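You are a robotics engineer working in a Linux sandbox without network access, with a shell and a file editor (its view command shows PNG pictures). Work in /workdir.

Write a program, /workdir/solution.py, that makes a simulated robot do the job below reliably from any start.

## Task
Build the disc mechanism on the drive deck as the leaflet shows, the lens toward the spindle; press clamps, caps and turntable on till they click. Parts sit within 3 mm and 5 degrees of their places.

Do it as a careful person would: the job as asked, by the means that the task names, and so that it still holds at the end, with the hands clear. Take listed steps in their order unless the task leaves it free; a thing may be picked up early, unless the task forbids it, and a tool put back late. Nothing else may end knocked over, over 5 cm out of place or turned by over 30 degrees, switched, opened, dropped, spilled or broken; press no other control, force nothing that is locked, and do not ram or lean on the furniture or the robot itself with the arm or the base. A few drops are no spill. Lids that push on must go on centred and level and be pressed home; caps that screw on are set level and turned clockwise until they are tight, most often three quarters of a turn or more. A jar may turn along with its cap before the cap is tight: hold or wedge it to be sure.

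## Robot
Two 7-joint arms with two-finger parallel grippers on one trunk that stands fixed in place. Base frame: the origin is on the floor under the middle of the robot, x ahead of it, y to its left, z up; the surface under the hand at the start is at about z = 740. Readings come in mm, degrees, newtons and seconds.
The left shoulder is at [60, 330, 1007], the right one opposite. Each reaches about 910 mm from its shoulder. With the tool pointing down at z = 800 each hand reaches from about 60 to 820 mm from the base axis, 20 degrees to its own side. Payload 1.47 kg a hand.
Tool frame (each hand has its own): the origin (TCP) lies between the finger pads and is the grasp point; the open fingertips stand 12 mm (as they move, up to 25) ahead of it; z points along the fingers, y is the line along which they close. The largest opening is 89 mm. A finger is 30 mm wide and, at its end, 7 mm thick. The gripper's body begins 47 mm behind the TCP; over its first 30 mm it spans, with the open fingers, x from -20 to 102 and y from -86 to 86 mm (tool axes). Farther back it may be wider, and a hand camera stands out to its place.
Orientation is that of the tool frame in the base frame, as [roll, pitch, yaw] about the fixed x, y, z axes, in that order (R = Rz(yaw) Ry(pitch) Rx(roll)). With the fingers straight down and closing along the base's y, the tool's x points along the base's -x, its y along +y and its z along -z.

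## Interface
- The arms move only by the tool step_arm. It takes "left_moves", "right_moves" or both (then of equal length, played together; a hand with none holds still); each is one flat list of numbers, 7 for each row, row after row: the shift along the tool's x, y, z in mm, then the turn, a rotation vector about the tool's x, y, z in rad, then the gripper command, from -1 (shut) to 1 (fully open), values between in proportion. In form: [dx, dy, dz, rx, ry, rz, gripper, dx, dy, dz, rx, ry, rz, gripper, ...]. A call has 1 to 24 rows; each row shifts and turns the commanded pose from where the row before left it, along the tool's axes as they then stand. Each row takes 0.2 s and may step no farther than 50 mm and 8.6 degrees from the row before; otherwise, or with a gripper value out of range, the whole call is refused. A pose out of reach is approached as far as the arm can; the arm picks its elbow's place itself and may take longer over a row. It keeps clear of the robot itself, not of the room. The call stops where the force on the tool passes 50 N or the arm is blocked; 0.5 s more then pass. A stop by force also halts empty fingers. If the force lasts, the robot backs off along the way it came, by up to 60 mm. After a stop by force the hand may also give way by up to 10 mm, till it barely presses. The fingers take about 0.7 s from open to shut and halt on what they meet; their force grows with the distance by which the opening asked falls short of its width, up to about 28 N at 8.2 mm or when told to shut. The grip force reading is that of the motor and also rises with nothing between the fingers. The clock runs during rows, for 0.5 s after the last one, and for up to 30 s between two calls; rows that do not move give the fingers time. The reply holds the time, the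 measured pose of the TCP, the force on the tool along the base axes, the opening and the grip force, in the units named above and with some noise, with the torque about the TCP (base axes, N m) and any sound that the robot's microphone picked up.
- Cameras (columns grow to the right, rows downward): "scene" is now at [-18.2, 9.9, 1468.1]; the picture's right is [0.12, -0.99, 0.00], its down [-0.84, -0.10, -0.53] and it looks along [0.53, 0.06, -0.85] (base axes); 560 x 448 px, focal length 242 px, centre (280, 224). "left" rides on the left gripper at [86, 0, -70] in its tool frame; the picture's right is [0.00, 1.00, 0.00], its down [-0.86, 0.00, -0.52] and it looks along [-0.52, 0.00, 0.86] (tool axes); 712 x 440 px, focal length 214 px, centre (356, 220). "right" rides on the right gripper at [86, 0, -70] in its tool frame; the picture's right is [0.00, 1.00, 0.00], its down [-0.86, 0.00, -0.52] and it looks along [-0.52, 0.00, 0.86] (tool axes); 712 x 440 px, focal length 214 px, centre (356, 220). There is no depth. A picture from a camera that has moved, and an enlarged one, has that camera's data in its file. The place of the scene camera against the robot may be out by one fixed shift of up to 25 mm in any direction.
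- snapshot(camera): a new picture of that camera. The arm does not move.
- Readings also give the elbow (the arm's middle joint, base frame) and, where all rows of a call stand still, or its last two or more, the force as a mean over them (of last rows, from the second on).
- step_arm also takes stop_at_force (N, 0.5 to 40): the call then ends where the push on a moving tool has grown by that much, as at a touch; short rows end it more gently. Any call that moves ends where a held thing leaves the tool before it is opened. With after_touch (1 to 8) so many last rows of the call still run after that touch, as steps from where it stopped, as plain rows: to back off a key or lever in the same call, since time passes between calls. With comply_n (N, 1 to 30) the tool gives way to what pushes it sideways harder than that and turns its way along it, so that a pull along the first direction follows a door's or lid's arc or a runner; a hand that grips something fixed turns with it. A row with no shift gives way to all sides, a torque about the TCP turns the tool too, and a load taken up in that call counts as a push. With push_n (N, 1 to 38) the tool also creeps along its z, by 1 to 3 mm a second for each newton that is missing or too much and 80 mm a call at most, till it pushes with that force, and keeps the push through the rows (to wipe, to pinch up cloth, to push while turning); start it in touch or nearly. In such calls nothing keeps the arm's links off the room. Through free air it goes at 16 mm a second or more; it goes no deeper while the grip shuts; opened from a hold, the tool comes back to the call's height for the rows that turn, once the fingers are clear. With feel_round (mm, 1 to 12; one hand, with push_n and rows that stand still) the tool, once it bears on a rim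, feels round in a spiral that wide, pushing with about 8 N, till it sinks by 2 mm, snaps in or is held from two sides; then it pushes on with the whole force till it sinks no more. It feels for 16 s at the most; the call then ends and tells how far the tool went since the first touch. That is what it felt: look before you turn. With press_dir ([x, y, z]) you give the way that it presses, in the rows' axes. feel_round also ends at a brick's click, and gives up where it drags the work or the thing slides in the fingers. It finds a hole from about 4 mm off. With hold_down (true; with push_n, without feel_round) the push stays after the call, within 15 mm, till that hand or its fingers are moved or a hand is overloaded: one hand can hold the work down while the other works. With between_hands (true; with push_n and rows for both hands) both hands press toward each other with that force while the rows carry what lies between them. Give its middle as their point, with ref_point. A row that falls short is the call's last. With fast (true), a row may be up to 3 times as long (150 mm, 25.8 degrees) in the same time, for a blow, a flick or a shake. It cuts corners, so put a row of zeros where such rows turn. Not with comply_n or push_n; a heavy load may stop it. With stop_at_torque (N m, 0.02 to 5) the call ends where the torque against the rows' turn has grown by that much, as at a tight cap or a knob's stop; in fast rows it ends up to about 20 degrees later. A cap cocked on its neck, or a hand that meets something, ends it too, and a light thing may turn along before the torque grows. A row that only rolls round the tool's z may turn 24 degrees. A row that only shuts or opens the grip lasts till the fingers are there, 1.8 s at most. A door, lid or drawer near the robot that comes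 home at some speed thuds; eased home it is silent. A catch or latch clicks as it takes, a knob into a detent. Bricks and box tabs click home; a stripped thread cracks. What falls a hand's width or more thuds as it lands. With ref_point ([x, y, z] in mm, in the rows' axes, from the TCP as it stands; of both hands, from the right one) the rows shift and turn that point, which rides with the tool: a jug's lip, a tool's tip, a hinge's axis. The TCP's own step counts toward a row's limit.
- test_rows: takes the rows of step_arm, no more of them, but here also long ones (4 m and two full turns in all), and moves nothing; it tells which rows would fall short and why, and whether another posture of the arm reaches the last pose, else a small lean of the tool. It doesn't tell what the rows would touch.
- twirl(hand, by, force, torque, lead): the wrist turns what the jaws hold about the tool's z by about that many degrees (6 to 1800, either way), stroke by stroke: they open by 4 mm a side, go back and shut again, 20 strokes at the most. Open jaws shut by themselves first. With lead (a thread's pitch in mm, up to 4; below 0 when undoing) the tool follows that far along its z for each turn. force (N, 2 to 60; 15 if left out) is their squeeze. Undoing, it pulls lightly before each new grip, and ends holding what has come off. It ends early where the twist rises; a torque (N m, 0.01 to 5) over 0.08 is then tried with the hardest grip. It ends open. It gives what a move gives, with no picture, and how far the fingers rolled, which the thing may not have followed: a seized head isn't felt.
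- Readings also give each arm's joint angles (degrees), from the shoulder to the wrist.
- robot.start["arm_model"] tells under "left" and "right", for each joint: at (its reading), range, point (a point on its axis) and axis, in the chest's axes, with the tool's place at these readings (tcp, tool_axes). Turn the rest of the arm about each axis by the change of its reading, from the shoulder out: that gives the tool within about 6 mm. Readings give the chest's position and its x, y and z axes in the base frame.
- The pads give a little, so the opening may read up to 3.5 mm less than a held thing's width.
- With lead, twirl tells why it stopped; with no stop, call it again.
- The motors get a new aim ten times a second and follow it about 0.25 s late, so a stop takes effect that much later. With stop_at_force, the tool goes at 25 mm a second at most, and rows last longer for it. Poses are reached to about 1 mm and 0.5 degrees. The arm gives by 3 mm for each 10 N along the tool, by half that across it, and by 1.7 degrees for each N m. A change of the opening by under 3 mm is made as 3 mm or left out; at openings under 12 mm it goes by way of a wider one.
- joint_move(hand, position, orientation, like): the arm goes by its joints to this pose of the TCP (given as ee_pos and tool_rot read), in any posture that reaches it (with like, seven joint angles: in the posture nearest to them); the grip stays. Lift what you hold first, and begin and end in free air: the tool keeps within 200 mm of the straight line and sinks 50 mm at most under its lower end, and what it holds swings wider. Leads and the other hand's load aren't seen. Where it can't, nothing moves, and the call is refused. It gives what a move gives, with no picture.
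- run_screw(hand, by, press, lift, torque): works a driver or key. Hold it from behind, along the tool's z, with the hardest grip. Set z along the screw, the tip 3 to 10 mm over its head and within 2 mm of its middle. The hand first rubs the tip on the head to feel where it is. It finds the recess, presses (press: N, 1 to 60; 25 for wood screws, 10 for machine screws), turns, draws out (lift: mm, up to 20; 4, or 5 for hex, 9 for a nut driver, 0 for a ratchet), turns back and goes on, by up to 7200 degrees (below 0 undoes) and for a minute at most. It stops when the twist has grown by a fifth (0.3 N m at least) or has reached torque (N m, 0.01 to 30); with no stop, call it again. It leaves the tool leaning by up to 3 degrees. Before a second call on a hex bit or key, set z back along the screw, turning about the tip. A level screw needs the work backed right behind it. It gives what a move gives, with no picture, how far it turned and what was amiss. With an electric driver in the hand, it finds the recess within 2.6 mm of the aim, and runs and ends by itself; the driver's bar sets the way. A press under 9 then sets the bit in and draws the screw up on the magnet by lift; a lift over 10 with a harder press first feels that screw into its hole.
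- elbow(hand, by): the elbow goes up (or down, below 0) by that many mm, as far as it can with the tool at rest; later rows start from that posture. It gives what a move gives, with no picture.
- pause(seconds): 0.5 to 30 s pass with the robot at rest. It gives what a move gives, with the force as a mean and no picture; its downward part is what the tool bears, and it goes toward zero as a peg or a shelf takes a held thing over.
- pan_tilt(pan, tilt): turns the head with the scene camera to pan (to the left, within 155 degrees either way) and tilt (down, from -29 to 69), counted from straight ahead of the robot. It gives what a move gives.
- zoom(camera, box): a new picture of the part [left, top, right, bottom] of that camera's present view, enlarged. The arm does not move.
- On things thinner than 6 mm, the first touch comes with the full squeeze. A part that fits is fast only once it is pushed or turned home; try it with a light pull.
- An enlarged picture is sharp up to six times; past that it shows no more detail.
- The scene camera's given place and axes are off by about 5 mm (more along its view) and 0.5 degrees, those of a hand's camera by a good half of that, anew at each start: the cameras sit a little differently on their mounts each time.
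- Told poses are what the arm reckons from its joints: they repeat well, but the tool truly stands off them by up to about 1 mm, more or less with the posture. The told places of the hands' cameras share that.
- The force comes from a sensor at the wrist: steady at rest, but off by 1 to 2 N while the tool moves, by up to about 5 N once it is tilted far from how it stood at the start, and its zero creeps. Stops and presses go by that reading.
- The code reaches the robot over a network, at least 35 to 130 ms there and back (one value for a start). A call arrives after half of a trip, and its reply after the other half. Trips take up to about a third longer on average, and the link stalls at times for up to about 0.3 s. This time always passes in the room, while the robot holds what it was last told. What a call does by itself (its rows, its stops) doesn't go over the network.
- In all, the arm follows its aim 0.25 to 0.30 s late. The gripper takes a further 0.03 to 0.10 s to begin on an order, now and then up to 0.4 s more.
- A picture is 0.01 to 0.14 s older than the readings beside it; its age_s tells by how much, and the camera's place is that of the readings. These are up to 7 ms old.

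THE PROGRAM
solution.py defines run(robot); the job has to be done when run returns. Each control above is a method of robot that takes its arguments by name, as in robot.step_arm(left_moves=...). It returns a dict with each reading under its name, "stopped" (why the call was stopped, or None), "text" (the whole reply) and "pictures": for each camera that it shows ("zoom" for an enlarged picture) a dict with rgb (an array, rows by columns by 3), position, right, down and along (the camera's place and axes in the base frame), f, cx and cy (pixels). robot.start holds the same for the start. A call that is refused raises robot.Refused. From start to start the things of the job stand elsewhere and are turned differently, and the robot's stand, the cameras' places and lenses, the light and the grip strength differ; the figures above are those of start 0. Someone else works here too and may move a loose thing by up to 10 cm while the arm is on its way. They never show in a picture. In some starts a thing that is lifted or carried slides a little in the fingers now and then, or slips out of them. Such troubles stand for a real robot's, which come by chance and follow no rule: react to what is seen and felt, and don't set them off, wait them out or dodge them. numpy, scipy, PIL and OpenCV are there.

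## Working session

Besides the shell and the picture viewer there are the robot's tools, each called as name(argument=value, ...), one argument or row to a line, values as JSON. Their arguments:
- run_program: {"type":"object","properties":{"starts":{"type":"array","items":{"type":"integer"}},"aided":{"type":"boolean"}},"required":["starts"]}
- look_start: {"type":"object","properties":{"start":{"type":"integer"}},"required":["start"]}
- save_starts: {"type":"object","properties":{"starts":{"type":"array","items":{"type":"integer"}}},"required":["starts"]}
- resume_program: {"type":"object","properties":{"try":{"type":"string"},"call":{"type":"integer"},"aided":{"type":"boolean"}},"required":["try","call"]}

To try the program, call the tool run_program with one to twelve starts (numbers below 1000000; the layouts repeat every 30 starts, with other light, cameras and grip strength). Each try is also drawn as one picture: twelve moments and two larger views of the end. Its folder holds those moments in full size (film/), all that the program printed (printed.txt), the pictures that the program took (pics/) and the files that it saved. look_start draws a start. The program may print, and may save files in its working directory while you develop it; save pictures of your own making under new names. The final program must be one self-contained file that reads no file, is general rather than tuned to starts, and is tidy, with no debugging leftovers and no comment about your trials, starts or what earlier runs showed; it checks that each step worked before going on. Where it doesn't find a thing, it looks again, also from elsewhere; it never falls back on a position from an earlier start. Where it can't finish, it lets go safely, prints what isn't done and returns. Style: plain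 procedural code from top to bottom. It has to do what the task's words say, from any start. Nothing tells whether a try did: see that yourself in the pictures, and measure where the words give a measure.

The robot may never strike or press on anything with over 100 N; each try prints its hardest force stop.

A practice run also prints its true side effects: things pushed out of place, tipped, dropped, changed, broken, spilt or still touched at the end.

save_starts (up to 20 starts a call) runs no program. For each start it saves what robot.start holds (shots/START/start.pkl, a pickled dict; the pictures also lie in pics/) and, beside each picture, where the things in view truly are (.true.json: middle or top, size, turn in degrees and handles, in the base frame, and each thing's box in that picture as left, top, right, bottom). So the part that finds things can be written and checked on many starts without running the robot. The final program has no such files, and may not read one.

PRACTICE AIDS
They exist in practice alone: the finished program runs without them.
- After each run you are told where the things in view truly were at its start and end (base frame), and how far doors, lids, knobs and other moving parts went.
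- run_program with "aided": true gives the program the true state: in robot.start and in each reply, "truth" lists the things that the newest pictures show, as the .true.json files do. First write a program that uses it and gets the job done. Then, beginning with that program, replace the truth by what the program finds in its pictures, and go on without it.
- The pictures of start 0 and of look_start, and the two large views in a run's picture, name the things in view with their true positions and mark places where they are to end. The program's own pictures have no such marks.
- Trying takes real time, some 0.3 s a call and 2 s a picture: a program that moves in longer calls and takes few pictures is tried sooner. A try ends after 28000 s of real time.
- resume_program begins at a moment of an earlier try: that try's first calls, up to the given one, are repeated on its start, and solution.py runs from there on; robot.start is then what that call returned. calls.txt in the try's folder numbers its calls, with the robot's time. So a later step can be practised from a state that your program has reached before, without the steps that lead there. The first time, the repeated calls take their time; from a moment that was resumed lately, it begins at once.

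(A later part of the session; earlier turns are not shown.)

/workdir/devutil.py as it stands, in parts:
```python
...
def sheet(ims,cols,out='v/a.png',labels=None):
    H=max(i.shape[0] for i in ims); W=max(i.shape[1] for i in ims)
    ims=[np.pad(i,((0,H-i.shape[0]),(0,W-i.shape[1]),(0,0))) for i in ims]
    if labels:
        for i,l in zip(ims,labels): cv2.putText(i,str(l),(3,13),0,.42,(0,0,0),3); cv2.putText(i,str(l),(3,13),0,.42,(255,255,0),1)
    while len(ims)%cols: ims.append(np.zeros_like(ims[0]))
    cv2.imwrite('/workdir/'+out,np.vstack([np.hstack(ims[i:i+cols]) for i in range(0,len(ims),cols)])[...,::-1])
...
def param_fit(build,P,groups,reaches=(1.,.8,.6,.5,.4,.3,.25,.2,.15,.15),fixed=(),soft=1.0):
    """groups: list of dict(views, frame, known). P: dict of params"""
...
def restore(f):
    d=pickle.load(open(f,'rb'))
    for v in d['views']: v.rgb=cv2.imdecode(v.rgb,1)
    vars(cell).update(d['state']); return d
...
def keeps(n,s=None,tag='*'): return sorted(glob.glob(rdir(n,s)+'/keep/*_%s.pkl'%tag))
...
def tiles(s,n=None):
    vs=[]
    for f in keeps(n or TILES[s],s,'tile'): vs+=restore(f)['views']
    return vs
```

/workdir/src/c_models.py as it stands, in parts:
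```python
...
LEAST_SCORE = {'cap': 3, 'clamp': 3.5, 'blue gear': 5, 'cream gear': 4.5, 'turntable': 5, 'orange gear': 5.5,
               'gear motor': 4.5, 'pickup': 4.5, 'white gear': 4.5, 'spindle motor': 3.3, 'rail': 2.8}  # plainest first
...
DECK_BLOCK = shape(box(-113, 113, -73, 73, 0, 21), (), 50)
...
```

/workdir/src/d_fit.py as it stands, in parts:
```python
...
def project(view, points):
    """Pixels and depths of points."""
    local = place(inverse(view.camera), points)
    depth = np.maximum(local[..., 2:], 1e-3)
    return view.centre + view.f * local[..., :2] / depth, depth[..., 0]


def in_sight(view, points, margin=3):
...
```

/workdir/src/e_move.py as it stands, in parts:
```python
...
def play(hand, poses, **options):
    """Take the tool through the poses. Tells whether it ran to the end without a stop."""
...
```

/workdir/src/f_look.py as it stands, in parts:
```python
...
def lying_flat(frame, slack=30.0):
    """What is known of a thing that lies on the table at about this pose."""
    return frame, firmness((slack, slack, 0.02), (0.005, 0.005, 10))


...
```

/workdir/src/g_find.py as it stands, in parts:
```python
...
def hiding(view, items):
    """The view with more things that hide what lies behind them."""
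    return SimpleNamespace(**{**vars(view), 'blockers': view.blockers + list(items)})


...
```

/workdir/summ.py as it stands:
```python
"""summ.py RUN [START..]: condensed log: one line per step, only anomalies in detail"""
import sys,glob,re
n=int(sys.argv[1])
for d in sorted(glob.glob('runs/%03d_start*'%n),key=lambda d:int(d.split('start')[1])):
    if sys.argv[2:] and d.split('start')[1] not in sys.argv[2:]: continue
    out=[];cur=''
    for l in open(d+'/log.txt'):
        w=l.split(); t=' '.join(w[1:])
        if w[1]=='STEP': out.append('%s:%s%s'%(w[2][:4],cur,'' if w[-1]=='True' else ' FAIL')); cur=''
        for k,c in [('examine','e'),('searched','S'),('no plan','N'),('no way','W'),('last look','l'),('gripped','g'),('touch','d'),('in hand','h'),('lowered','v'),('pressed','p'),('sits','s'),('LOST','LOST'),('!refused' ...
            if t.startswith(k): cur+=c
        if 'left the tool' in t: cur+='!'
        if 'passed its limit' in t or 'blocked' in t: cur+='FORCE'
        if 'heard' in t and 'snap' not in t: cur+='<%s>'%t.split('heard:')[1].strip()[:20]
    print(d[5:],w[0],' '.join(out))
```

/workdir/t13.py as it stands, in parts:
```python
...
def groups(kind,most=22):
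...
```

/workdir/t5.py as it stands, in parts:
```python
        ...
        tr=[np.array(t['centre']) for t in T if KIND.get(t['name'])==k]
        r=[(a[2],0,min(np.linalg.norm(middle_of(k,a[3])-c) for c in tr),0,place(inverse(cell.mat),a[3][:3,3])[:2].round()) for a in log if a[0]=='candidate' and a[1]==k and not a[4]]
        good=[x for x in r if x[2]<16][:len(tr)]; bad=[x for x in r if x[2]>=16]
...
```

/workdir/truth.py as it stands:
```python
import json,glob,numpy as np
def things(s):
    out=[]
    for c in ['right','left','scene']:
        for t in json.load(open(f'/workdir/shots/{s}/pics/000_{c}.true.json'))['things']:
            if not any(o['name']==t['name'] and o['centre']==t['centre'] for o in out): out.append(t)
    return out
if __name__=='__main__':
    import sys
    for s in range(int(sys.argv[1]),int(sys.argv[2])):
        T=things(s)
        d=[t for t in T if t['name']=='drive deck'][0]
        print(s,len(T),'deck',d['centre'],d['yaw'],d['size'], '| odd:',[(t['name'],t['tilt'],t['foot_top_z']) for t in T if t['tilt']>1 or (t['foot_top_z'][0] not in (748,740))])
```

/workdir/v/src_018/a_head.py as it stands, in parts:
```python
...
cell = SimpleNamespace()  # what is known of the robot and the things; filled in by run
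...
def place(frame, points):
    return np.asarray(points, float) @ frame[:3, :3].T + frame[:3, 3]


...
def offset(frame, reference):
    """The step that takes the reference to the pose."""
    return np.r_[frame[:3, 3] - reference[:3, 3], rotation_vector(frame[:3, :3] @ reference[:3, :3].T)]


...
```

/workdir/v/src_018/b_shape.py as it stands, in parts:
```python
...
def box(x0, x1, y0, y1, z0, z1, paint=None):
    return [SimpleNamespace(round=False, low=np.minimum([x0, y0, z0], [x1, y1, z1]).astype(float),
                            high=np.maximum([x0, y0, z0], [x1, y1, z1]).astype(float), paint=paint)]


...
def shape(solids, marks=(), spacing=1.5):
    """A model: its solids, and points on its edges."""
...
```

```bash
cd /workdir; cp -r src v/src_019; python3 summ.py 19 | sed 's/\b[a-z]*:elghvs\b/./g'; sort -k4 -n /tmp/mem.log | tail -1; for s in 3 8; do grep -B6 -A3 -E "passed its limit|blocked" runs/019_start$s/log.txt | cut -c1-230; done
```

```text
019_start0 1409/c825/k118 . . . rail:elgelgelghvps rail:elgelg!elghvps clam:elgdelgdelghvp clam:elgRdelghvp . . . . . cap:elghvpp cap:elghvpp turn:elghvpppepp
019_start3 1204/c776/k119 . gear:elghvphvs . . rail:elgelghvs clam:elgRdelghvp clam:elgdelghvp . . . . . cap:elghvp cap:eleleelgelFORCEgelghvpp turn:elghvpp
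019_start4 1142/c686/k109 . gear:elghvps . . . clam:eelgdelgRdelghvp clam:elgdelghvp . . . whit:elghvps . cap:elghvp cap:elghvpp turn:elghvpp
019_start5 1765/c942/k142 gear:elghvps . spin:eelg!WLOSTeTSeTSelgdelghvps rail:elgelgelghvs rail:Selgelghvs clam:eleeSelgdelgdelghvp clam:elgdelgdelghvp . . . . . cap:elghvpp cap:elghvp turn:elghvpp
019_start6 1393/c820/k123 . gear:elghvps . rail:elg!elg!WLOSTeelgeSelghvs rail:elgelg!elghvs clam:elgdelghvp clam:elgdelghvp . . oran:eleeSelghvs . . cap:elghvp cap:elghvpp turn:elghvpp
019_start7 1268/c753/k115 gear:elghvps . spin:elghvps . rail:elgWdelgelghvs clam:elgeeSelgdelghvp clam:elgRdelghvp . . . whit:eelghvs . cap:elghvpp cap:elghvp turn:elghvpp
019_start8 1318/c837/k116 . gear:elghvps . rail:elgWdeelgdelghvFORCEpLOSTe rail:elgWdelghvs clam:elgdelghvp clam:elgRdelghvp . . . whit:elghvps . cap:elghvpp cap:elgdeelgdelghvpp turn:elghvppp
019_start9 1369/c860/k121 gear:elghvps gear:elghvps . . rail:elgdeelgdelgWdelgWdelgelgelgelghvs clam:elgRdelghvp clam:elgRdelghvp . . . . . cap:elghvpp cap:elghvpp turn:elghvpp
019_start10 1266/c785/k119 . gear:eeSelghvs . rail:elgdelg!WLOSTeSelgelghvs rail:eelghvs clam:elgdelgdelghvp clam:elgdelghvp . . . . . cap:elghvpp cap:elghv turn:elghvppp
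019_start11 1082/c659/k107 gear:elghvps . . . . clam:elgdelghvp clam:elgRdelghvp . . . . . cap:elghvpp cap:elghvpp turn:elghvpp
23:55 Mem: 3984 1719 1921 13 571 2265 8.28 3.78 1.70 12/180 3787
1027/c663/k108 down [0.18 0.51 1.00 | 0.34 0.11 -0.06] [0.10 -0.90 1.50]
1029/c664/k108 gripped 0.00 22.20 [-0.50 -0.10 4.40]
1064/c680/k109 examine cap 6.16 0.83 0.77 pose([280.31 284.41 740.45] z[0.00 -0.00 1.00] h-0.0) [0.02 -0.14 0.45 | 0.17 0.09 -0.00] 0
1068/c680/k109 plan left 15.02 25 True pose([276.97 285.31 775.50] z[-0.17 0.04 -0.98] h-15.0)
1075/c685/k109 last look 0.84 [-0.05 0.06 -0.00 | 0.03 -0.01 -0.00]
1078/c690/k110 down [-0.22 0.63 -0.10 | 0.16 -0.15 0.27] [-0.60 -0.20 0.10]
1079/c691/k110   !call 691 step_arm stopped in row 1 (left hand): the force on the tool passed its limit at 50 N (the readings are from after the stop) 
1079/c691/k110 gripped 12.00 0.00 [-0.60 -0.60 4.40]
1094/c700/k111 examine cap 6.30 0.86 0.77 pose([279.18 286.23 740.33] z[0.00 -0.00 1.00] h-0.0) [-0.28 0.10 0.33 | 0.19 0.02 -0.00] 0
1097/c700/k111 plan left 16.86 25 True pose([276.72 288.69 775.50] z[-0.12 0.12 -0.98] h-45.0)
487/c253/k35 last look 0.64 [0.00 0.27 -0.00 | -0.00 -0.00 0.18]
491/c258/k36 down [0.71 -0.47 0.99 | -0.00 -0.10 0.13] [-0.80 0.40 3.10]
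502/c262/k36 gripped 4.00 25.30 [-0.90 0.40 5.80]
513/c268/k36 in hand [0.71 0.71] [0.34 -0.00 0.00 | -0.00 -0.45 0.00]
517/c270/k37 deck 0.56 [-0.40 0.61 -0.25 | 0.01 -0.11 0.04]
522/c272/k38 lowered [0.39 0.57 0.94 | 0.12 -0.10 0.07] [-0.80 -1.60 3.90]
540/c273/k38   !call 273 step_arm stopped in row 5 (right hand): the force on the tool passed its limit at 57 N (the readings are from after the stop) the right tool went since the first touch: [-1.9, 0.0, 2.2]
540/c273/k38 pressed 12 806.30 [-1.40 -0.50 4.50] False
542/c274/k38 felt [-0.01 0.67 3.54 | 0.11 -0.30 -0.03]
545/c276/k38 LOST pose([430.80 204.00 817.00] z[0.01 0.01 -1.00] h85.3)
```

```bash
cd /workdir && cat > step.py <<'E'
"""step.py RUN START INDEX [maxlines]: the log of one step, condensed"""
import sys,re
n,s,i=map(int,sys.argv[1:4]); k=0; out=[]
for l in open('runs/%03d_start%d/log.txt'%(n,s)):
    w=l.split()
    if k==i and w[1] not in('candidate','flat','after','left','right') and not(w[1]=='deck' and w[2] in('left','right')) and not l.strip().endswith('touch'):
        t=l.split('/',1)[1].rstrip()
        if w[1]=='examine': t=re.sub(r'\) \[.*\]',')',t)
        if w[1] in('last','down','deck','touch'): t=re.sub(r' \|[^\]]*','',t)
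        t=re.sub(r'(\d\d\d)\.\d\d',r'\1',t).replace('-0.00','0').replace('0.00','0').replace('pose','').replace(' (the readings are from after the stop)','')
        out.append(re.sub(r'(?<![\d])0\.','.',t)[:150])
    if w[1]=='STEP': k+=1
print('\n'.join(out[:int(sys.argv[4]) if sys.argv[4:] else 999]))
E
python3 step.py 19 0 3; python3 step.py 19 0 4; python3 step.py 19 9 4
```

```text
c192/k31 examine rail 5.01 .62 1.00 ([460 -164 749] z[.87 .49 0] h-151.7) 0
c192/k31 plan right 4.17 12.50 True ([460 -164 772] z[0 0 -1.00] h29.2)
c197/k31 last look .88 [-.20 .06 0]
c199/k32 down [.79 -.28 .59] [-.40 -.30 0]
c204/k32 gripped 4.10 25.60 [.40 -2.00 5.50]
c216/k33 examine rail 5.41 .63 1.00 ([460 -164 749] z[.87 .49 0] h29.9) 0
c216/k33 plan left 4.74 12.50 True ([459 -164 772] z[0 0 -1.00] h29.2)
c221/k33 last look .85 [.25 -.01 0]
c226/k34 down [.43 -.42 .49] [.10 -.20 .40]
c231/k34 gripped 4.10 26.00 [.70 -1.00 4.30]
c240/k35 examine rail 4.94 .56 1.00 ([460 -164 748] z[.87 .50 .02] h29.9) 0
c240/k35 plan left 6.37 12.50 True ([460 -164 772] z[0 0 -1.00] h-150.6)
c244/k35 last look .70 [.28 -.23 0]
c247/k36 down [-.12 .09 .29] [-.20 -.20 -.10]
c252/k36 gripped 4.10 25.80 [.10 .70 3.90]
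c258/k36 in hand [1.10 1.10] [-1.91 0 0 | 0 -9.41 .06]
c260/k37 deck .68 [.36 .14 -.12]
c265/k38 lowered [-.59 .38 5.06 | -.33 -.07 .30] [-.30 -.10 -.40]
c266/k38   !call 266 step_arm None the left tool went since the first touch: [-3.4, .6, -1.6]
c266/k38 pressed 12 803 [10.50 -7.30 5.80] False
c267/k38 felt [-3.49 .38 .96 | -1.10 -.32 -.33]
c272/k38 deck .66 [-.14 .14 -.21]
c272/k39 sits [.70] [-.42 -.03 0 | .04 -.59 .03]
c272/k40 STEP rail True
c281/k42 examine rail 5.66 .63 1.00 ([594 -158 749] z[-.57 .82 -.01] h-55.1) 0
c281/k42 plan right 4.36 12.50 True ([594 -158 772] z[0 0 -1.00] h-55.2)
c285/k42 last look .76 [-.25 -.09 0]
c290/k43 down [.30 .23 .39] [-.60 -.30 1.10]
c295/k43 gripped 4.10 26.10 [-1.80 -.50 5.90]
c304/k44 examine rail 5.52 .57 1.00 ([596 -157 748] z[-.57 .82 .06] h125.6) 0
c304/k44 plan right 6.08 12.50 True ([595 -157 772] z[0 0 -1.00] h124.5)
c308/k44 last look .78 [-.30 -.08 0]
c313/k45 down [.61 -.46 .08] [0 -.10 1.00]
c318/k45 gripped 4.10 25.60 [-1.40 -.90 5.30]
c319/k45   !call 319 step_arm stopped in row 4 (right hand): the held thing left the tool
c330/k46 examine rail 5.53 .59 1.00 ([596 -156 749] z[-.57 .82 0] h128.6) 0
c330/k46 plan left 7.90 12.50 True ([592 -151 772] z[0 0 -1.00] h-55.2)
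c334/k46 last look .81 [-.34 -.39 0]
c339/k47 down [-.39 .04 .39] [-.50 0 .30]
c343/k47 gripped 4.10 25.70 [-.50 2.30 5.00]
c349/k47 in hand [1.11 1.11] [-2.84 0 0 | 0 -11.01 .08]
c351/k48 deck .69 [-.07 -.08 -.14]
c353/k49 lowered [.24 -.43 6.21 | .28 -.10 .15] [-.40 .10 -.10]
c354/k49   !call 354 step_arm stopped in row 5 (left hand): it sank and bears again, or is held from two sides the left tool went since the first touc
c354/k49 pressed 12 801 [-.10 -.90 .70] False
c355/k49 felt [-2.56 -.13 -.49 | -.33 .26 .03]
c360/k49 deck .72 [-.09 0 -.08]
c360/k50 sits [.84] [.06 0 0 | .04 -.50 .01]
c360/k51 STEP rail True
c234/k38 examine rail 5.76 .45 1.00 ([533 -286 749] z[.10 .99 -.02] h-95.9) 0
c234/k38 plan right 19.66 83 False ([533 -286 765] z[0 0 -1.00] h-6.0)
c238/k38 last look .92 [-.24 -.40 0]
c243/k39 down [.30 -.27 -.15] [-.10 -.30 -.20]
c244/k39 gripped 75.10 27.60 [.80 -.20 1.90]
c245/k39 set down ([567 -328 765] z[0 0 -1.00] h-.0) [.18 25.31 0 119 .01 34.75 .18]
c249/k39 touch [.51 .05 .84] [-.20 0 .20]
c258/k40 examine rail 5.17 .40 1.00 ([567 -328 748] z[-.03 1.00 -.02] h-87.7) 0
c258/k40 examine rail 6.09 .42 1.00 ([567 -328 748] z[-.01 1.00 .04] h26.2) 1200
c258/k40 plan right 18.65 87 False ([567 -328 765] z[0 0 -1.00] h-.2)
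c261/k40 last look .93 [.26 .03 0]
c263/k41 down [.15 -.10 -.05] [-.40 -.30 -.10]
c264/k41 gripped 75.10 27.90 [-.90 -.30 2.20]
c265/k41 set down ([567 -328 765] z[0 0 -1.00] h-.0) [.18 25.31 0 119 .01 34.75 .18]
c269/k41 touch [-.09 .05 .84] [-.10 -.40 0]
c278/k42 examine rail 5.94 .60 1.00 ([566 -328 749] z[0 1.00 0] h-91.2) 0
c278/k42 plan right 4.37 12.50 True ([566 -328 772] z[0 0 -1.00] h89.7)
c283/k42 last look .82 [.12 .03 0]
c288/k43 down [.92 -.06 1.19] [-1.00 -.80 2.90]
c291/k43 gripped 4.00 26.10 [-.90 -.20 5.00]
c293/k43 no way to the seat
c293/k43 set down ([567 -328 773] z[0 0 -1.00] h-.0) [.18 24.21 0 119 .01 35.89 .18]
c296/k43 touch [.06 .25 -.51] [0 -.70 -.20]
c310/k44 examine rail 5.67 .48 1.00 ([568 -328 749] z[1.00 0 .01] h-.1) 0
c310/k44 plan right 5.28 12.50 True ([568 -328 772] z[0 0 -1.00] h-.0)
c315/k44 last look .66 [.07 .24 0]
c320/k45 down [.51 .87 1.09] [-.60 -.20 1.90]
c323/k45 gripped 4.00 25.70 [-1.10 -.30 7.20]
c325/k45 no way to the seat
c325/k45 set down ([567 -327 773] z[0 0 -1.00] h90.0) [.24 24.22 0 119 .01 35.88 -89.76]
c328/k45 touch [.51 -.17 -.41] [.10 -.30 .20]
c337/k46 examine rail 5.20 .49 1.00 ([567 -328 747] z[-.04 1.00 -.03] h-87.5) 0
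c337/k46 plan right 7.37 12.50 True ([567 -328 772] z[0 0 -1.00] h-88.5)
c342/k46 last look .70 [-.27 -.21 0]
c347/k47 down [.08 .73 1.09] [-.60 -.10 2.10]
c351/k47 gripped 4.00 25.80 [-.20 -.20 5.80]
c360/k48 examine rail 5.16 .58 1.00 ([567 -328 749] z[-.02 1.00 .01] h90.7) 0
c360/k48 plan right 11.87 12.50 True ([567 -328 772] z[0 0 -1.00] h-88.4)
c364/k48 last look .86 [-.21 .03 0]
c369/k49 down [-.21 -.54 1.19] [-.50 -.30 2.10]
c373/k49 gripped 4.00 25.80 [1.50 -.10 3.50]
c382/k50 examine rail 6.09 .56 1.00 ([566 -328 749] z[-.03 1.00 0] h-91.6) 0
c382/k50 plan right 13.39 12.50 True ([567 -328 772] z[0 0 -1.00] h91.6)
c386/k50 last look .83 [-.16 -.27 0]
c391/k51 down [.71 -.83 1.19] [-.40 -.40 2.30]
c394/k51 gripped 4.00 26.00 [-.70 0 4.50]
c408/k52 examine rail 5.23 .56 1.00 ([566 -327 749] z[-.03 1.00 .01] h91.2) 0
c408/k52 plan right 17.87 12.50 True ([566 -327 772] z[0 0 -1.00] h-88.1)
c413/k52 last look .87 [.08 -.14 0]
c418/k53 down [-.07 -.61 1.19] [.20 -.90 1.80]
c421/k53 gripped 4.00 25.30 [-1.30 -.30 6.20]
c427/k53 in hand [.66 .66] [.17 0 0 | 0 -1.00 0]
c429/k54 deck .64 [.10 .19 .13]
c434/k55 lowered [.41 .55 .19 | -.03 .13 -.11] [-1.40 -.60 2.80]
c439/k55 deck .64 [.05 -.19 .14]
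c439/k56 sits [.93] [.14 0 0 | .01 -.55 0]
c439/k57 STEP rail True
```

```bash
cd /workdir; ls runs/019_start9; sed -n 286,296p runs/019_start9/calls.txt | cut -c1-250; sed -n 349,355p runs/019_start9/calls.txt | cut -c1-250; cat x_rail.py
```

```text
calls.txt
film
film.png
keep
log.txt
pics
printed.txt
solution.py
286 366.4 s step_arm
287 367.2 s step_arm
288 368.6 s step_arm
289 369.4 s step_arm
290 370.2 s step_arm
291 371.4 s step_arm
292 372.9 s step_arm
293 373.8 s step_arm
294 376.6 s joint_move
295 377.9 s step_arm
296 379.9 s step_arm
349 445.0 s step_arm
350 445.8 s step_arm
351 447.2 s step_arm
352 448.6 s step_arm
353 449.8 s step_arm
354 451.2 s step_arm
355 452.4 s joint_move
def preload(hand, force, zero):
    arm = cell.arms[hand]
    for _ in range(8):
        f = cell.reading[hand + '_force'][2] - zero
        if f > force - 0.7: break
        move(hand, raised(arm.aim, -max(0.5, 0.3 * (force - f))))
def run(robot):
    restore_state(robot)
    part = next(p for p in cell.parts if p.kind == 'rail' and p.seat is None); seat = STEPS[4][1]
    plan = choose_grip(part, seat); hand = plan.hand; arm = cell.arms[hand]; model = SHAPES['rail']
    examine(hand, part, part.frame @ plan.tool); plan = choose_grip(part, seat)
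    for opening, force, shut in [(13, 5, 0), (13, 9, 0), (13, 2, 0), (13, 5, 2.5), (9, 5, 0), (13, 14, 0)] * 3:
        set_opening(hand, opening)
        travel(hand, part.frame @ plan.tool @ shift(z=-30)); hold_still()
        view = look(hand, middle_of('rail', part.frame), 50)
        rough = slide([charted(view, middle_of('rail', part.frame), 90, 1.2)], model, part.frame, 20)[1]
        frame, support = fit([view], model, rough, (1.4, 1, 0.7, 0.5, 0.3), lying_flat(rough, 2))
        part.frame = frame; goal = part.frame @ plan.tool
        move(hand, raised(goal, 6), 10); settle(hand, raised(goal, 6)); zero = cell.reading[hand + '_force'][2]
        move(hand, raised(arm.aim, -6), 3)
        preload(hand, force, zero)
        a = offset(tool_pose(hand), goal); f0 = cell.reading[hand + '_force']
        set_opening(hand, shut)
        g1, f1, ff = finger_gap(hand), cell.reading[hand + '_force'], cell.reading[hand + '_finger_force']
        move(hand, raised(goal, 20), 7); g2 = finger_gap(hand)
        note('TRY', opening, force, shut, 'sup', support, a, f0, 'gap', g1, ff, f1, 'lifted', g2)
        if g2 > 1:
            hold_still(); keep('held', [look(hand, place(tool_pose(hand), 22 * Z), 20)])
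            move(hand, raised(goal, 1.0), 7)
        set_opening(hand, 13); move(hand, raised(goal, 30))
```

```bash
cd /workdir && python3 step.py 19 6 3 | grep -v "^c[0-9/k]* last"; python3 step.py 19 6 4| grep -E "plan|down|grip|call|hand";  python3 step.py 19 10 3 | grep -E "plan|down|grip|call|hand|LOST|sear"; python3 step.py 19 5 2| grep -v "^c[0-9/k]* last"
```

```text
c193/k31 examine rail 5.11 .53 1.00 ([536 -281 749] z[.81 .58 0] h-144.1) 0
c193/k31 plan right 4.33 12.50 True ([536 -281 772] z[0 0 -1.00] h35.8)
c203/k32 down [.33 .12 -.02] [-.20 .30 1.50]
c207/k32 gripped 4.00 25.60 [-1.80 -.20 6.00]
c208/k32   !call 208 step_arm stopped in row 4 (right hand): the held thing left the tool
c216/k33 examine rail 6.27 .57 1.00 ([535 -282 749] z[.81 .58 -.01] h-144.3) 0
c216/k33 plan right 6.63 12.50 True ([535 -282 772] z[0 0 -1.00] h-144.2)
c223/k34 down [-.18 .71 -.11] [.20 .40 1.10]
c226/k34 gripped 4.00 25.10 [1.30 -.20 2.70]
c229/k34   !call 229 joint_move stopped (right hand): the held thing left the tool
c229/k34 no way to the seat
c229/k34 LOST ([559 -53.70 829] z[0 0 -1.00] h-41.8)
c238/k35 examine rail 2.42 .31 1.00 ([546 -52.26 752] z[1.00 .03 .07] h3.4) 0
c238/k35 examine rail 4.54 .76 1.00 ([537 -47.82 768] z[1.00 -.06 .01] h86.0) 1200
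c238/k35 plan left 6.57 12.50 True ([536 -57.36 788] z[.03 .42 -.91] h-3.2)
c247/k36 down [.64 -.38 .48] [-.70 0 1.00]
c254/k36 gripped 0 22.90 [-2.90 4.00 13.30]
c267/k37 examine rail 2.77 .58 1.00 ([530 -48.19 772] z[-1.00 .05 -.01] h-93.1) 1200
c271/k38 searched rail ([565 -99.51 749] z[-.45 .89 0] h117.0)
c277/k39 examine rail 5.30 .66 1.00 ([562 -102 749] z[-.45 .89 -.01] h-63.5) 0
c277/k39 plan left 5.71 12.50 True ([563 -102 772] z[0 0 -1.00] h-63.9)
c287/k40 down [-.44 .37 .79] [-.80 .30 .60]
c291/k40 gripped 4.00 25.60 [-.70 -.20 3.30]
c297/k40 in hand [.76 .76] [-.29 0 0 | 0 -.11 0]
c299/k41 deck .64 [-.24 -.09 -.52]
c304/k42 lowered [.17 -.44 .01 | -.04 .04 .01] [-.80 .60 2.90]
c309/k42 deck .68 [-.10 -.01 -.53]
c309/k43 sits [.83] [-.34 .02 0 | -.03 -.60 0]
c309/k44 STEP rail True
c315/k46 plan left 6.60 12.50 True ([473 -200 772] z[0 0 -1.00] h-88.4)
c324/k47 down [.20 -.50 .69] [-1.10 .60 2.30]
c328/k47 gripped 4.00 25.30 [-4.00 1.60 6.20]
c340/k48 plan right 6.87 12.50 True ([473 -200 772] z[0 0 -1.00] h92.0)
c350/k49 down [-.08 -.10 -.01] [.40 0 .10]
c355/k49 gripped 4.00 25.90 [-.80 -.60 6.10]
c356/k49   !call 356 step_arm stopped in row 4 (right hand): the held thing left the tool
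c364/k50 plan right 8.76 12.50 True ([474 -199 772] z[0 0 -1.00] h-88.3)
c373/k51 down [.39 .56 .59] [.60 0 -.20]
c378/k51 gripped 4.00 12.50 [-1.10 -.40 6.30]
c384/k51 in hand [.81 .81] [.82 0 0 | 0 -1.23 -.01]
c204/k33 plan right 21.53 87 False ([660 -35.22 757] z[0 0 -1.00] h174.3)
c212/k34 down [.14 -.55 -.65] [0 .10 .10]
c213/k34 gripped 75.10 27.80 [-.10 0 .50]
c214/k34 set down ([596 -94.19 765] z[0 0 -1.00] h30.0) [23.73 37.23 0 99.54 0 43.22 -6.25]
c228/k35 plan right 4.50 12.50 True ([603 -90.32 772] z[0 0 -1.00] h-60.4)
c236/k36 down [.33 .33 .69] [-.30 -.60 1.70]
c240/k36 gripped 4.10 25.90 [-1.00 -.10 4.50]
c243/k36   !call 243 joint_move stopped (right hand): the held thing left the tool
c243/k36 LOST ([549 -34.90 827] z[0 0 -1.00] h-1.4)
c254/k38 searched rail ([568 -88.29 749] z[.99 .10 0] h6.0)
c264/k39 plan right 5.57 12.50 True ([569 -87.95 772] z[0 0 -1.00] h7.0)
c274/k40 down [-.18 -.67 .59] [-.20 -.30 .10]
c279/k40 gripped 4.10 25.70 [.60 -.90 3.10]
c291/k41 plan left 4.75 12.50 True ([568 -88.91 772] z[0 0 -1.00] h7.2)
c301/k42 down [-.81 -.41 .59] [.10 .10 .50]
c305/k42 gripped 4.10 25.80 [-.50 1.00 4.20]
c311/k42 in hand [.73 .73] [-.04 0 0 | 0 -.88 0]
c162/k24 examine spindle motor 3.10 .72 .42 ([494 -447 746] z[-.04 -.53 .85] h-.6) 0
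c162/k24 examine spindle motor 3.52 .72 .43 ([494 -447 746] z[-.04 -.53 .85] h22.3) 1200
c162/k24 plan right 8.55 36 True ([493 -464 773] z[.04 .53 -.85] h68.8)
c171/k25 down [-.40 -.21 .26] [1.50 -.40 .70]
c172/k25 gripped 23.80 27.80 [1.20 -.40 .70]
c175/k25   !call 175 joint_move stopped (right hand): the held thing left the tool
c175/k25 no way to the seat
c175/k25 LOST ([600 -73.00 856] z[0 0 -1.00] h85.6)
c184/k26 examine spindle motor 1.81 .30 .17 ([610 -79.32 800] z[-.12 .25 -.96] h-4.3) 1200
c200/k29 tumbled 4.72 ([641 -161 768] z[0 0 1.00] h.0)
c200/k29 searched spindle motor ([641 -161 768] z[0 0 1.00] h.0)
c209/k30 examine spindle motor 4.83 .47 .14 ([642 -161 768] z[-.05 .07 1.00] h-7.4) 1200
c226/k33 tumbled 5.23 ([630 -60.86 785] z[.62 -.36 -.69] h150.0)
c226/k33 searched spindle motor ([630 -60.86 785] z[.62 -.36 -.69] h150.0)
c236/k34 examine spindle motor 3.75 .73 .76 ([632 -59.05 785] z[.47 -.55 -.69] h144.3) 1200
c236/k34 plan right 35.72 29.00 False ([645 -75.14 796] z[-.17 .20 -.97] h-49.8)
c246/k35 down [-.35 .22 -.42] [.50 .30 .70]
c247/k35 gripped 23.80 27.60 [.70 .40 1.40]
c248/k35 set down ([475 57.59 780] z[.61 .61 -.50] h45.0) [41.46 43.97 0 136 -3.53 -60.33 -.01]
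c252/k35 touch [.03 .11 -.99] [2.00 -1.00 1.50]
c263/k36 examine spindle motor 3.87 .73 .98 ([476 55.29 748] z[0 0 1.00] h-.0) 0
c263/k36 plan left 7.82 36 True ([476 55.27 780] z[0 0 -1.00] h-30.0)
c275/k37 down [.05 .12 -.29] [-.20 .20 0]
c276/k37 gripped 24.10 28.00 [.10 .10 .10]
c282/k37 in hand [.84 .84] [.05 .19 -.08 | .02 -.11 0]
c284/k38 deck .72 [.51 -.75 -.25]
c289/k39 lowered [.50 -.06 3.98 | .15 -.16 -.33] [-.30 .20 0]
c290/k39   !call 290 step_arm stopped in row 5 (left hand): it sank and bears again, or is held from two sides the left tool went since the first touc
c290/k39 pressed 12 800 [-.90 .80 1.10] False
c291/k39 felt [.90 -.16 .58 | .29 1.74 .16]
c296/k39 deck .69 [-.06 -.33 -.11]
c296/k40 sits [.83 .82 .44] [.44 -.22 .12 | -.36 .21 0]
c296/k41 STEP spindle motor True
```

```bash
cd /workdir && cat > inhand.py <<'E'
import sys,glob,re,collections,numpy as np
D=collections.defaultdict(list)
for n in sys.argv[1:]:
  for d in sorted(glob.glob('runs/%03d_start*'%int(n))):
    fresh=False
    for l in open(d+'/log.txt'):
        w=l.split()
        if w[1]=='examine': kind=re.search(r'examine ([a-z ]+)',l).group(1).strip()
        if w[1]=='gripped': fresh=True
        if w[1:3]==['in','hand'] and fresh:
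            v=[float(x) for x in re.findall(r'-?\d+\.\d+',l)]; fresh=False
            D[kind].append((d.split('start')[1]+'/'+w[0].split('/')[-1],v[1],v[-6],v[-4],v[-2]))
for k in D:
    a=np.array([x[1:] for x in D[k]])
    print(k,len(a),'min sup %.2f'%a[:,0].min(),'median',np.median(a[:,1:],0).round(1),' '.join('%s(%.2f %.1f %.1f %.0f)'%x for x in D[k] if abs(x[2])>1.5 or abs(x[3])>1.2 or abs(x[4])>3))
E
python3 inhand.py 19; export OMP_NUM_THREADS=1; cat > t15.py <<'E'
from devutil import *
ims=[]
for s in (0,4,6):
    for f in keeps(19,s,'examine'):
        d=restore(f)
        for v in d['views'][:1]:
            for x in (30.5,71.5):
              for y in (-182,-238):
                p=place(cell.mat,[[x,y,7]])
                if in_sight(v,p,70)[0] and len(ims)<10 and np.random.rand()<.5:
                    c=project(v,p)[0][0].astype(int); ims.append(cv2.resize(v.rgb[c[1]-65:c[1]+65,c[0]-65:c[0]+65],(300,300),interpolation=cv2.INTER_CUBIC))
sheet(ims,5)
E
python3 t15.py
```

```text
gear motor 20 min sup 0.72 median [0.  0.1 0.1] 
spindle motor 10 min sup 0.82 median [0.  0.2 0.1] 
rail 20 min sup 0.33 median [ 0.1  0.  -0.8] 0/k36(1.10 -1.9 -0.0 -9) 0/k47(1.11 -2.8 0.0 -11) 7/k43(0.88 3.8 -0.0 -1)
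clamp 20 min sup 0.58 median [-0.1  0.2  0.2] 
pickup 10 min sup 0.58 median [ 0.1 -0.2  0.4] 11/k60(0.58 0.7 3.0 2)
cream gear 10 min sup 0.34 median [0.3 0.2 1.5] 
orange gear 10 min sup 0.60 median [ 0.4 -0.1  0.2] 
white gear 10 min sup 0.32 median [ 0.5 -0.   2. ] 10/k93(0.45 1.6 -0.6 3) 8/k86(0.54 0.7 0.3 3)
blue gear 10 min sup 0.70 median [-0.1 -0.   0.2] 
cap 20 min sup 0.49 median [-0.4  0.1 -0.2] 11/k100(0.49 3.4 7.8 -1)
turntable 10 min sup 0.71 median [-0.2 -0.  -0.9] 
```

View /workdir/v/a.png

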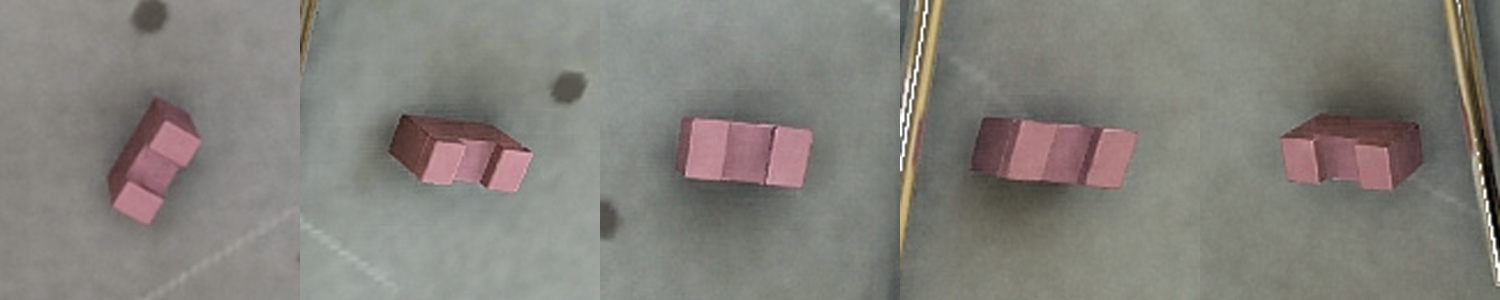

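```bash
cd /workdir
python3 step.py 19 0 14 | tail -n +5; python3 step.py 19 3 13 | grep -v "deck\|hand "; python3 step.py 19 11 13 | tail -n +5;  python3 step.py 19 11 7 | tail -n +5; for s in 0 3 4 5 6 7 8 9 10 11; do echo $s $(grep -E "pressed (18|27|38).*True" runs/019_start$s/log.txt | awk '{print $3}'); done
```

```text
c774/k115 gripped 14.80 28.00 [.10 -.20 .30]
c779/k115 in hand [.71 .71] [-.60 -.15 .06 | 0 -.75 0]
c781/k116 deck .81 [-.22 -.66 -.18]
c786/k117 lowered [.04 .23 1.96 | .02 -.12 .12] [-.20 -.10 1.10]
c787/k117 pressed 18 818 [-5.00 -5.00 17.20] False
c800/k117 pressed 27 822 [-9.20 -8.80 27.70] False
c802/k117 pressed 38 822 [-11.80 -11.00 38.50] False
c813/k118 examine turntable 6.80 .61 .81 ([449 2.70 785] z[0 0 1.00] h8.9) 1200
c821/k118 pressed 27 822 [-9.90 7.80 28.70] False
c823/k118   !call 823 step_arm None heard: snap
c823/k118 pressed 38 821 [-12.70 10 38.60] True
c825/k118 STEP turntable True
c617/k103 examine cap 6.22 .70 .78 ([280 280 740] z[-.01 -.01 1.00] h-.0) 0
c617/k103 plan left 11.72 25 True ([279 280 770] z[-.33 -.09 -.94] h15.0)
c622/k103 last look .79 [.24 .21 0]
c627/k104 down [1.27 .10 5.39] [-.90 -.70 .40]
c635/k105 examine cap 6.19 .88 .77 ([280 280 740] z[0 0 1.00] h-.0) 0
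c635/k105 plan right 14.60 21 True ([280 280 770] z[-.33 -.09 -.94] h-165.0)
c643/k105 last look .85 [.68 .29 0]
c645/k106 down [2.29 .54 6.79] [.60 -.90 .60]
c653/k107 examine cap 5.75 .39 .77 ([281 281 739] z[.01 -.03 1.00] h.0) 0
c653/k107 examine cap 5.75 .39 .77 ([281 281 739] z[.01 -.03 1.00] h.0) 1200
c653/k107 plan right 15.70 25 True ([282 284 775] z[.04 .17 -.98] h75.0)
c658/k107 last look .87 [-.28 -.17 0]
c663/k108 down [.18 .51 1.00] [.10 -.90 1.50]
c664/k108 gripped 0 22.20 [-.50 -.10 4.40]
c680/k109 examine cap 6.16 .83 .77 ([280 284 740] z[0 0 1.00] h-.0) 0
c680/k109 plan left 15.02 25 True ([276 285 775] z[-.17 .04 -.98] h-15.0)
c685/k109 last look .84 [-.05 .06 0]
c690/k110 down [-.22 .63 -.10] [-.60 -.20 .10]
c691/k110   !call 691 step_arm stopped in row 1 (left hand): the force on the tool passed its limit at 50 N
c691/k110 gripped 12.00 0 [-.60 -.60 4.40]
c700/k111 examine cap 6.30 .86 .77 ([279 286 740] z[0 0 1.00] h-.0) 0
c700/k111 plan left 16.86 25 True ([276 288 775] z[-.12 .12 -.98] h-45.0)
c704/k111 last look .86 [.24 .12 0]
c709/k112 down [-.76 -.01 .50] [-1.10 -.20 .20]
c710/k112 gripped 12.50 28.10 [-1.10 -.20 .20]
c720/k114 lowered [-.25 -.08 1.06 | .10 .05 -.06] [-.60 -.30 .60]
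c721/k114 pressed 18 835 [-9.30 1.70 18.10] False
c733/k114   !call 733 step_arm None heard: snap
c733/k114 pressed 27 834 [-13.70 2.70 27.50] True
c735/k114 STEP cap True
c596/k100 gripped 12.90 27.70 [-.10 .10 -.90]
c602/k100 in hand [.36 .49] [3.44 -.24 7.83 | 0 -1.17 0]
c604/k101 deck .58 [-.08 .65 -.16]
c609/k102 lowered [.52 -.57 4.60 | -.20 -.18 .35] [-.40 -.20 -1.00]
c610/k102   !call 610 step_arm stopped in row 5 (left hand): it sank and bears again, or is held from two sides the left tool went since the first tou
c610/k102 pressed 12 831 [-.60 .10 .60] False
c611/k102 felt [-1.78 .63 -1.20 | -.68 -1.17 .35]
c612/k102   !call 612 step_arm None heard: snap
c612/k102 pressed 18 830 [-11.60 6.00 16.30] True
c615/k102 STEP cap True
c392/k60 gripped 30 27.70 [0 -.40 .20]
c398/k60 in hand [.50 .58] [.68 .12 3.01 | .01 1.64 -.02]
c400/k61 deck .64 [.03 .30 -.11]
c405/k62 lowered [-.20 -.28 .23 | -.12 .18 .30] [-.40 -.40 4.20]
c410/k62 deck .64 [-.13 .18 -.10]
c410/k63 sits [.83 .81 .36] [-.54 -.32 .68 | -.52 -.66 .62]
c410/k64 STEP pickup True
0 18 18 27 27 38
3 18 18 18 27 27
4 18 18 18 27 27
5 18 18 18 18 27
6 18 18 18 27 27
7 18 18 27 18 27
8 18 18 27 27 38
9 18 18 27 27 27
10 18 18 27 38
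11 18 27 18 27
```

```bash
cd /workdir && cat > exstat.py <<'E'
import glob,re,collections,sys
from devutil import LEAST_SCORE
R=[]
for n in sys.argv[1:]:
  for f in glob.glob('/workdir/runs/%03d*/log.txt'%int(n)):
    for l in open(f):
        m=re.search(r'examine ([a-z ]+) (\S+) (\S+) (\S+)',l)
        if m:
            a,b,c=map(float,m.groups()[1:]); R.append((a/LEAST_SCORE[m[1]]+b,'%s %s/%s %.2f %.2f %.2f%s'%(m[1][:4],f.split('start')[1][:-8],l.split()[0].split('/')[-1],a/LEAST_SCORE[m[1]],b,c,' T'*l.strip().endswith('1200')),c))
R.sort(); print('; '.join(r[1] for r in R[:24])); print('low likeness:','; '.join(r[1] for r in R[24:] if r[2]<.6))
E
export OMP_NUM_THREADS=1; python3 exstat.py 19; grep -E "candidate rail|searched|STEP" runs/019_start5/log.txt | awk '{print $1,$2,$3,$4,$5,$6,$NF}' | head -24 | tr '\n' ';'
cat > t19.py <<'E'
from devutil import *
np.set_printoptions(precision=2,suppress=True)
for s in (0,3,5,8,10,11):
    vs=tiles(s,19); vs=[hiding(v,[(DECK_BLOCK,cell.deck)]) for v in vs]
    g=dict(views=vs,frame=cell.mat,known=lying_flat(cell.mat))
    P,M=param_fit(lambda p:shape(box(-p.a,p.a,-p.b,p.b,-p.h,0),(),8),dict(a=160,b=380,h=8),[g],reaches=(4,3,2,1.5,1,1,.7,.7,.5,.5),soft=.3)
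    o=offset(g['frame'],cell.mat); print(s,o[:3],np.degrees(o[5]))
E
python3 t19.py
```

```text
oran 6/k87 -0.77 0.03 0.00; gear 10/k17 -0.58 0.03 0.21; clam 7/k51 -0.55 0.05 0.02; clam 5/k74 -0.23 0.13 0.02; clam 5/k74 -0.23 0.13 0.02 T; clam 7/k51 0.01 0.04 0.06 T; gear 10/k17 0.03 0.03 0.37 T; oran 6/k87 0.00 0.06 0.09 T; spin 5/k26 0.55 0.30 0.17 T; rail 10/k37 0.59 0.28 1.00 T; rail 6/k35 0.86 0.31 1.00; rail 6/k37 0.99 0.58 1.00 T; spin 5/k24 0.94 0.72 0.42; whit 7/k88 1.30 0.39 0.77; whit 7/k88 1.30 0.39 0.77 T; whit 10/k92 1.01 0.69 0.43; gear 11/k10 1.35 0.40 0.65; spin 5/k24 1.07 0.72 0.43 T; spin 11/k24 1.42 0.42 0.63; spin 5/k34 1.14 0.73 0.76 T; spin 5/k36 1.17 0.73 0.98; spin 5/k30 1.46 0.47 0.14 T; turn 0/k118 1.36 0.61 0.81 T; oran 9/k87 1.53 0.51 0.97
low likeness: 
239/c82/k8 candidate rail 5.93 pose([668.11 -381.63 False;239/c82/k8 candidate rail 3.98 pose([541.08 -441.65 False;239/c82/k8 candidate rail 3.32 pose([378.72 -267.08 False;239/c82/k8 candidate rail 1.91 pose([775.31 21.09 False;326/c120/k15 STEP gear motor True  True;367/c154/k22 STEP gear motor True  True;503/c200/k29 searched spindle motor pose([641.94 -161.71 h0.0);671/c226/k33 searched spindle motor pose([630.29 -60.86 h150.0);708/c230/k33 candidate rail 1.26 pose([777.81 25.98 False;708/c230/k33 candidate rail 0.69 pose([785.34 79.20 False;837/c296/k41 STEP spindle motor True  True;948/c376/k52 STEP rail True   True;977/c392/k57 candidate rail 2.65 pose([728.12 306.47 False;977/c392/k57 candidate rail 2.45 pose([515.35 323.55 False;977/c392/k57 candidate rail 1.79 pose([492.03 329.42 False;977/c392/k57 candidate rail 1.23 pose([781.41 74.42 False;977/c392/k57 candidate rail 1.02 pose([780.73 61.84 False;977/c392/k57 candidate rail 0.56 pose([777.83 -23.82 False;1019/c392/k57 candidate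 rail 2.49 pose([724.53 308.65 False;1019/c392/k57 candidate rail 2.45 pose([515.35 323.55 False;1019/c392/k57 candidate rail 1.96 pose([496.69 327.35 False;1019/c392/k57 candidate rail 1.23 pose([781.41 74.42 False;1019/c392/k57 candidate rail 1.02 pose([780.73 61.84 False;1019/c392/k57 candidate rail 0.56 pose([777.83 -23.82 False;a=159.80 b=379.83 h=0.36 | q 0.84
0 [ 1.16  0.72 -0.  ] 0.06793312492172215
a=159.83 b=380.29 h=0.22 | q 0.82
3 [-0.71  0.66 -0.  ] 0.02876266983052771
a=159.72 b=379.71 h=0.68 | q 0.78
5 [-0.23 -0.14 -0.01] -0.07912086607247514
a=159.72 b=379.74 h=0.29 | q 0.89
8 [ 0.94  0.34 -0.  ] 0.1105545072898473
a=159.75 b=379.76 h=-0.00 | q 0.93
10 [1.02 0.78 0.  ] -0.04949242351596286
a=159.87 b=379.78 h=0.40 | q 0.76
11 [ 0.16 -0.59 -0.  ] -0.15880026954823212
```

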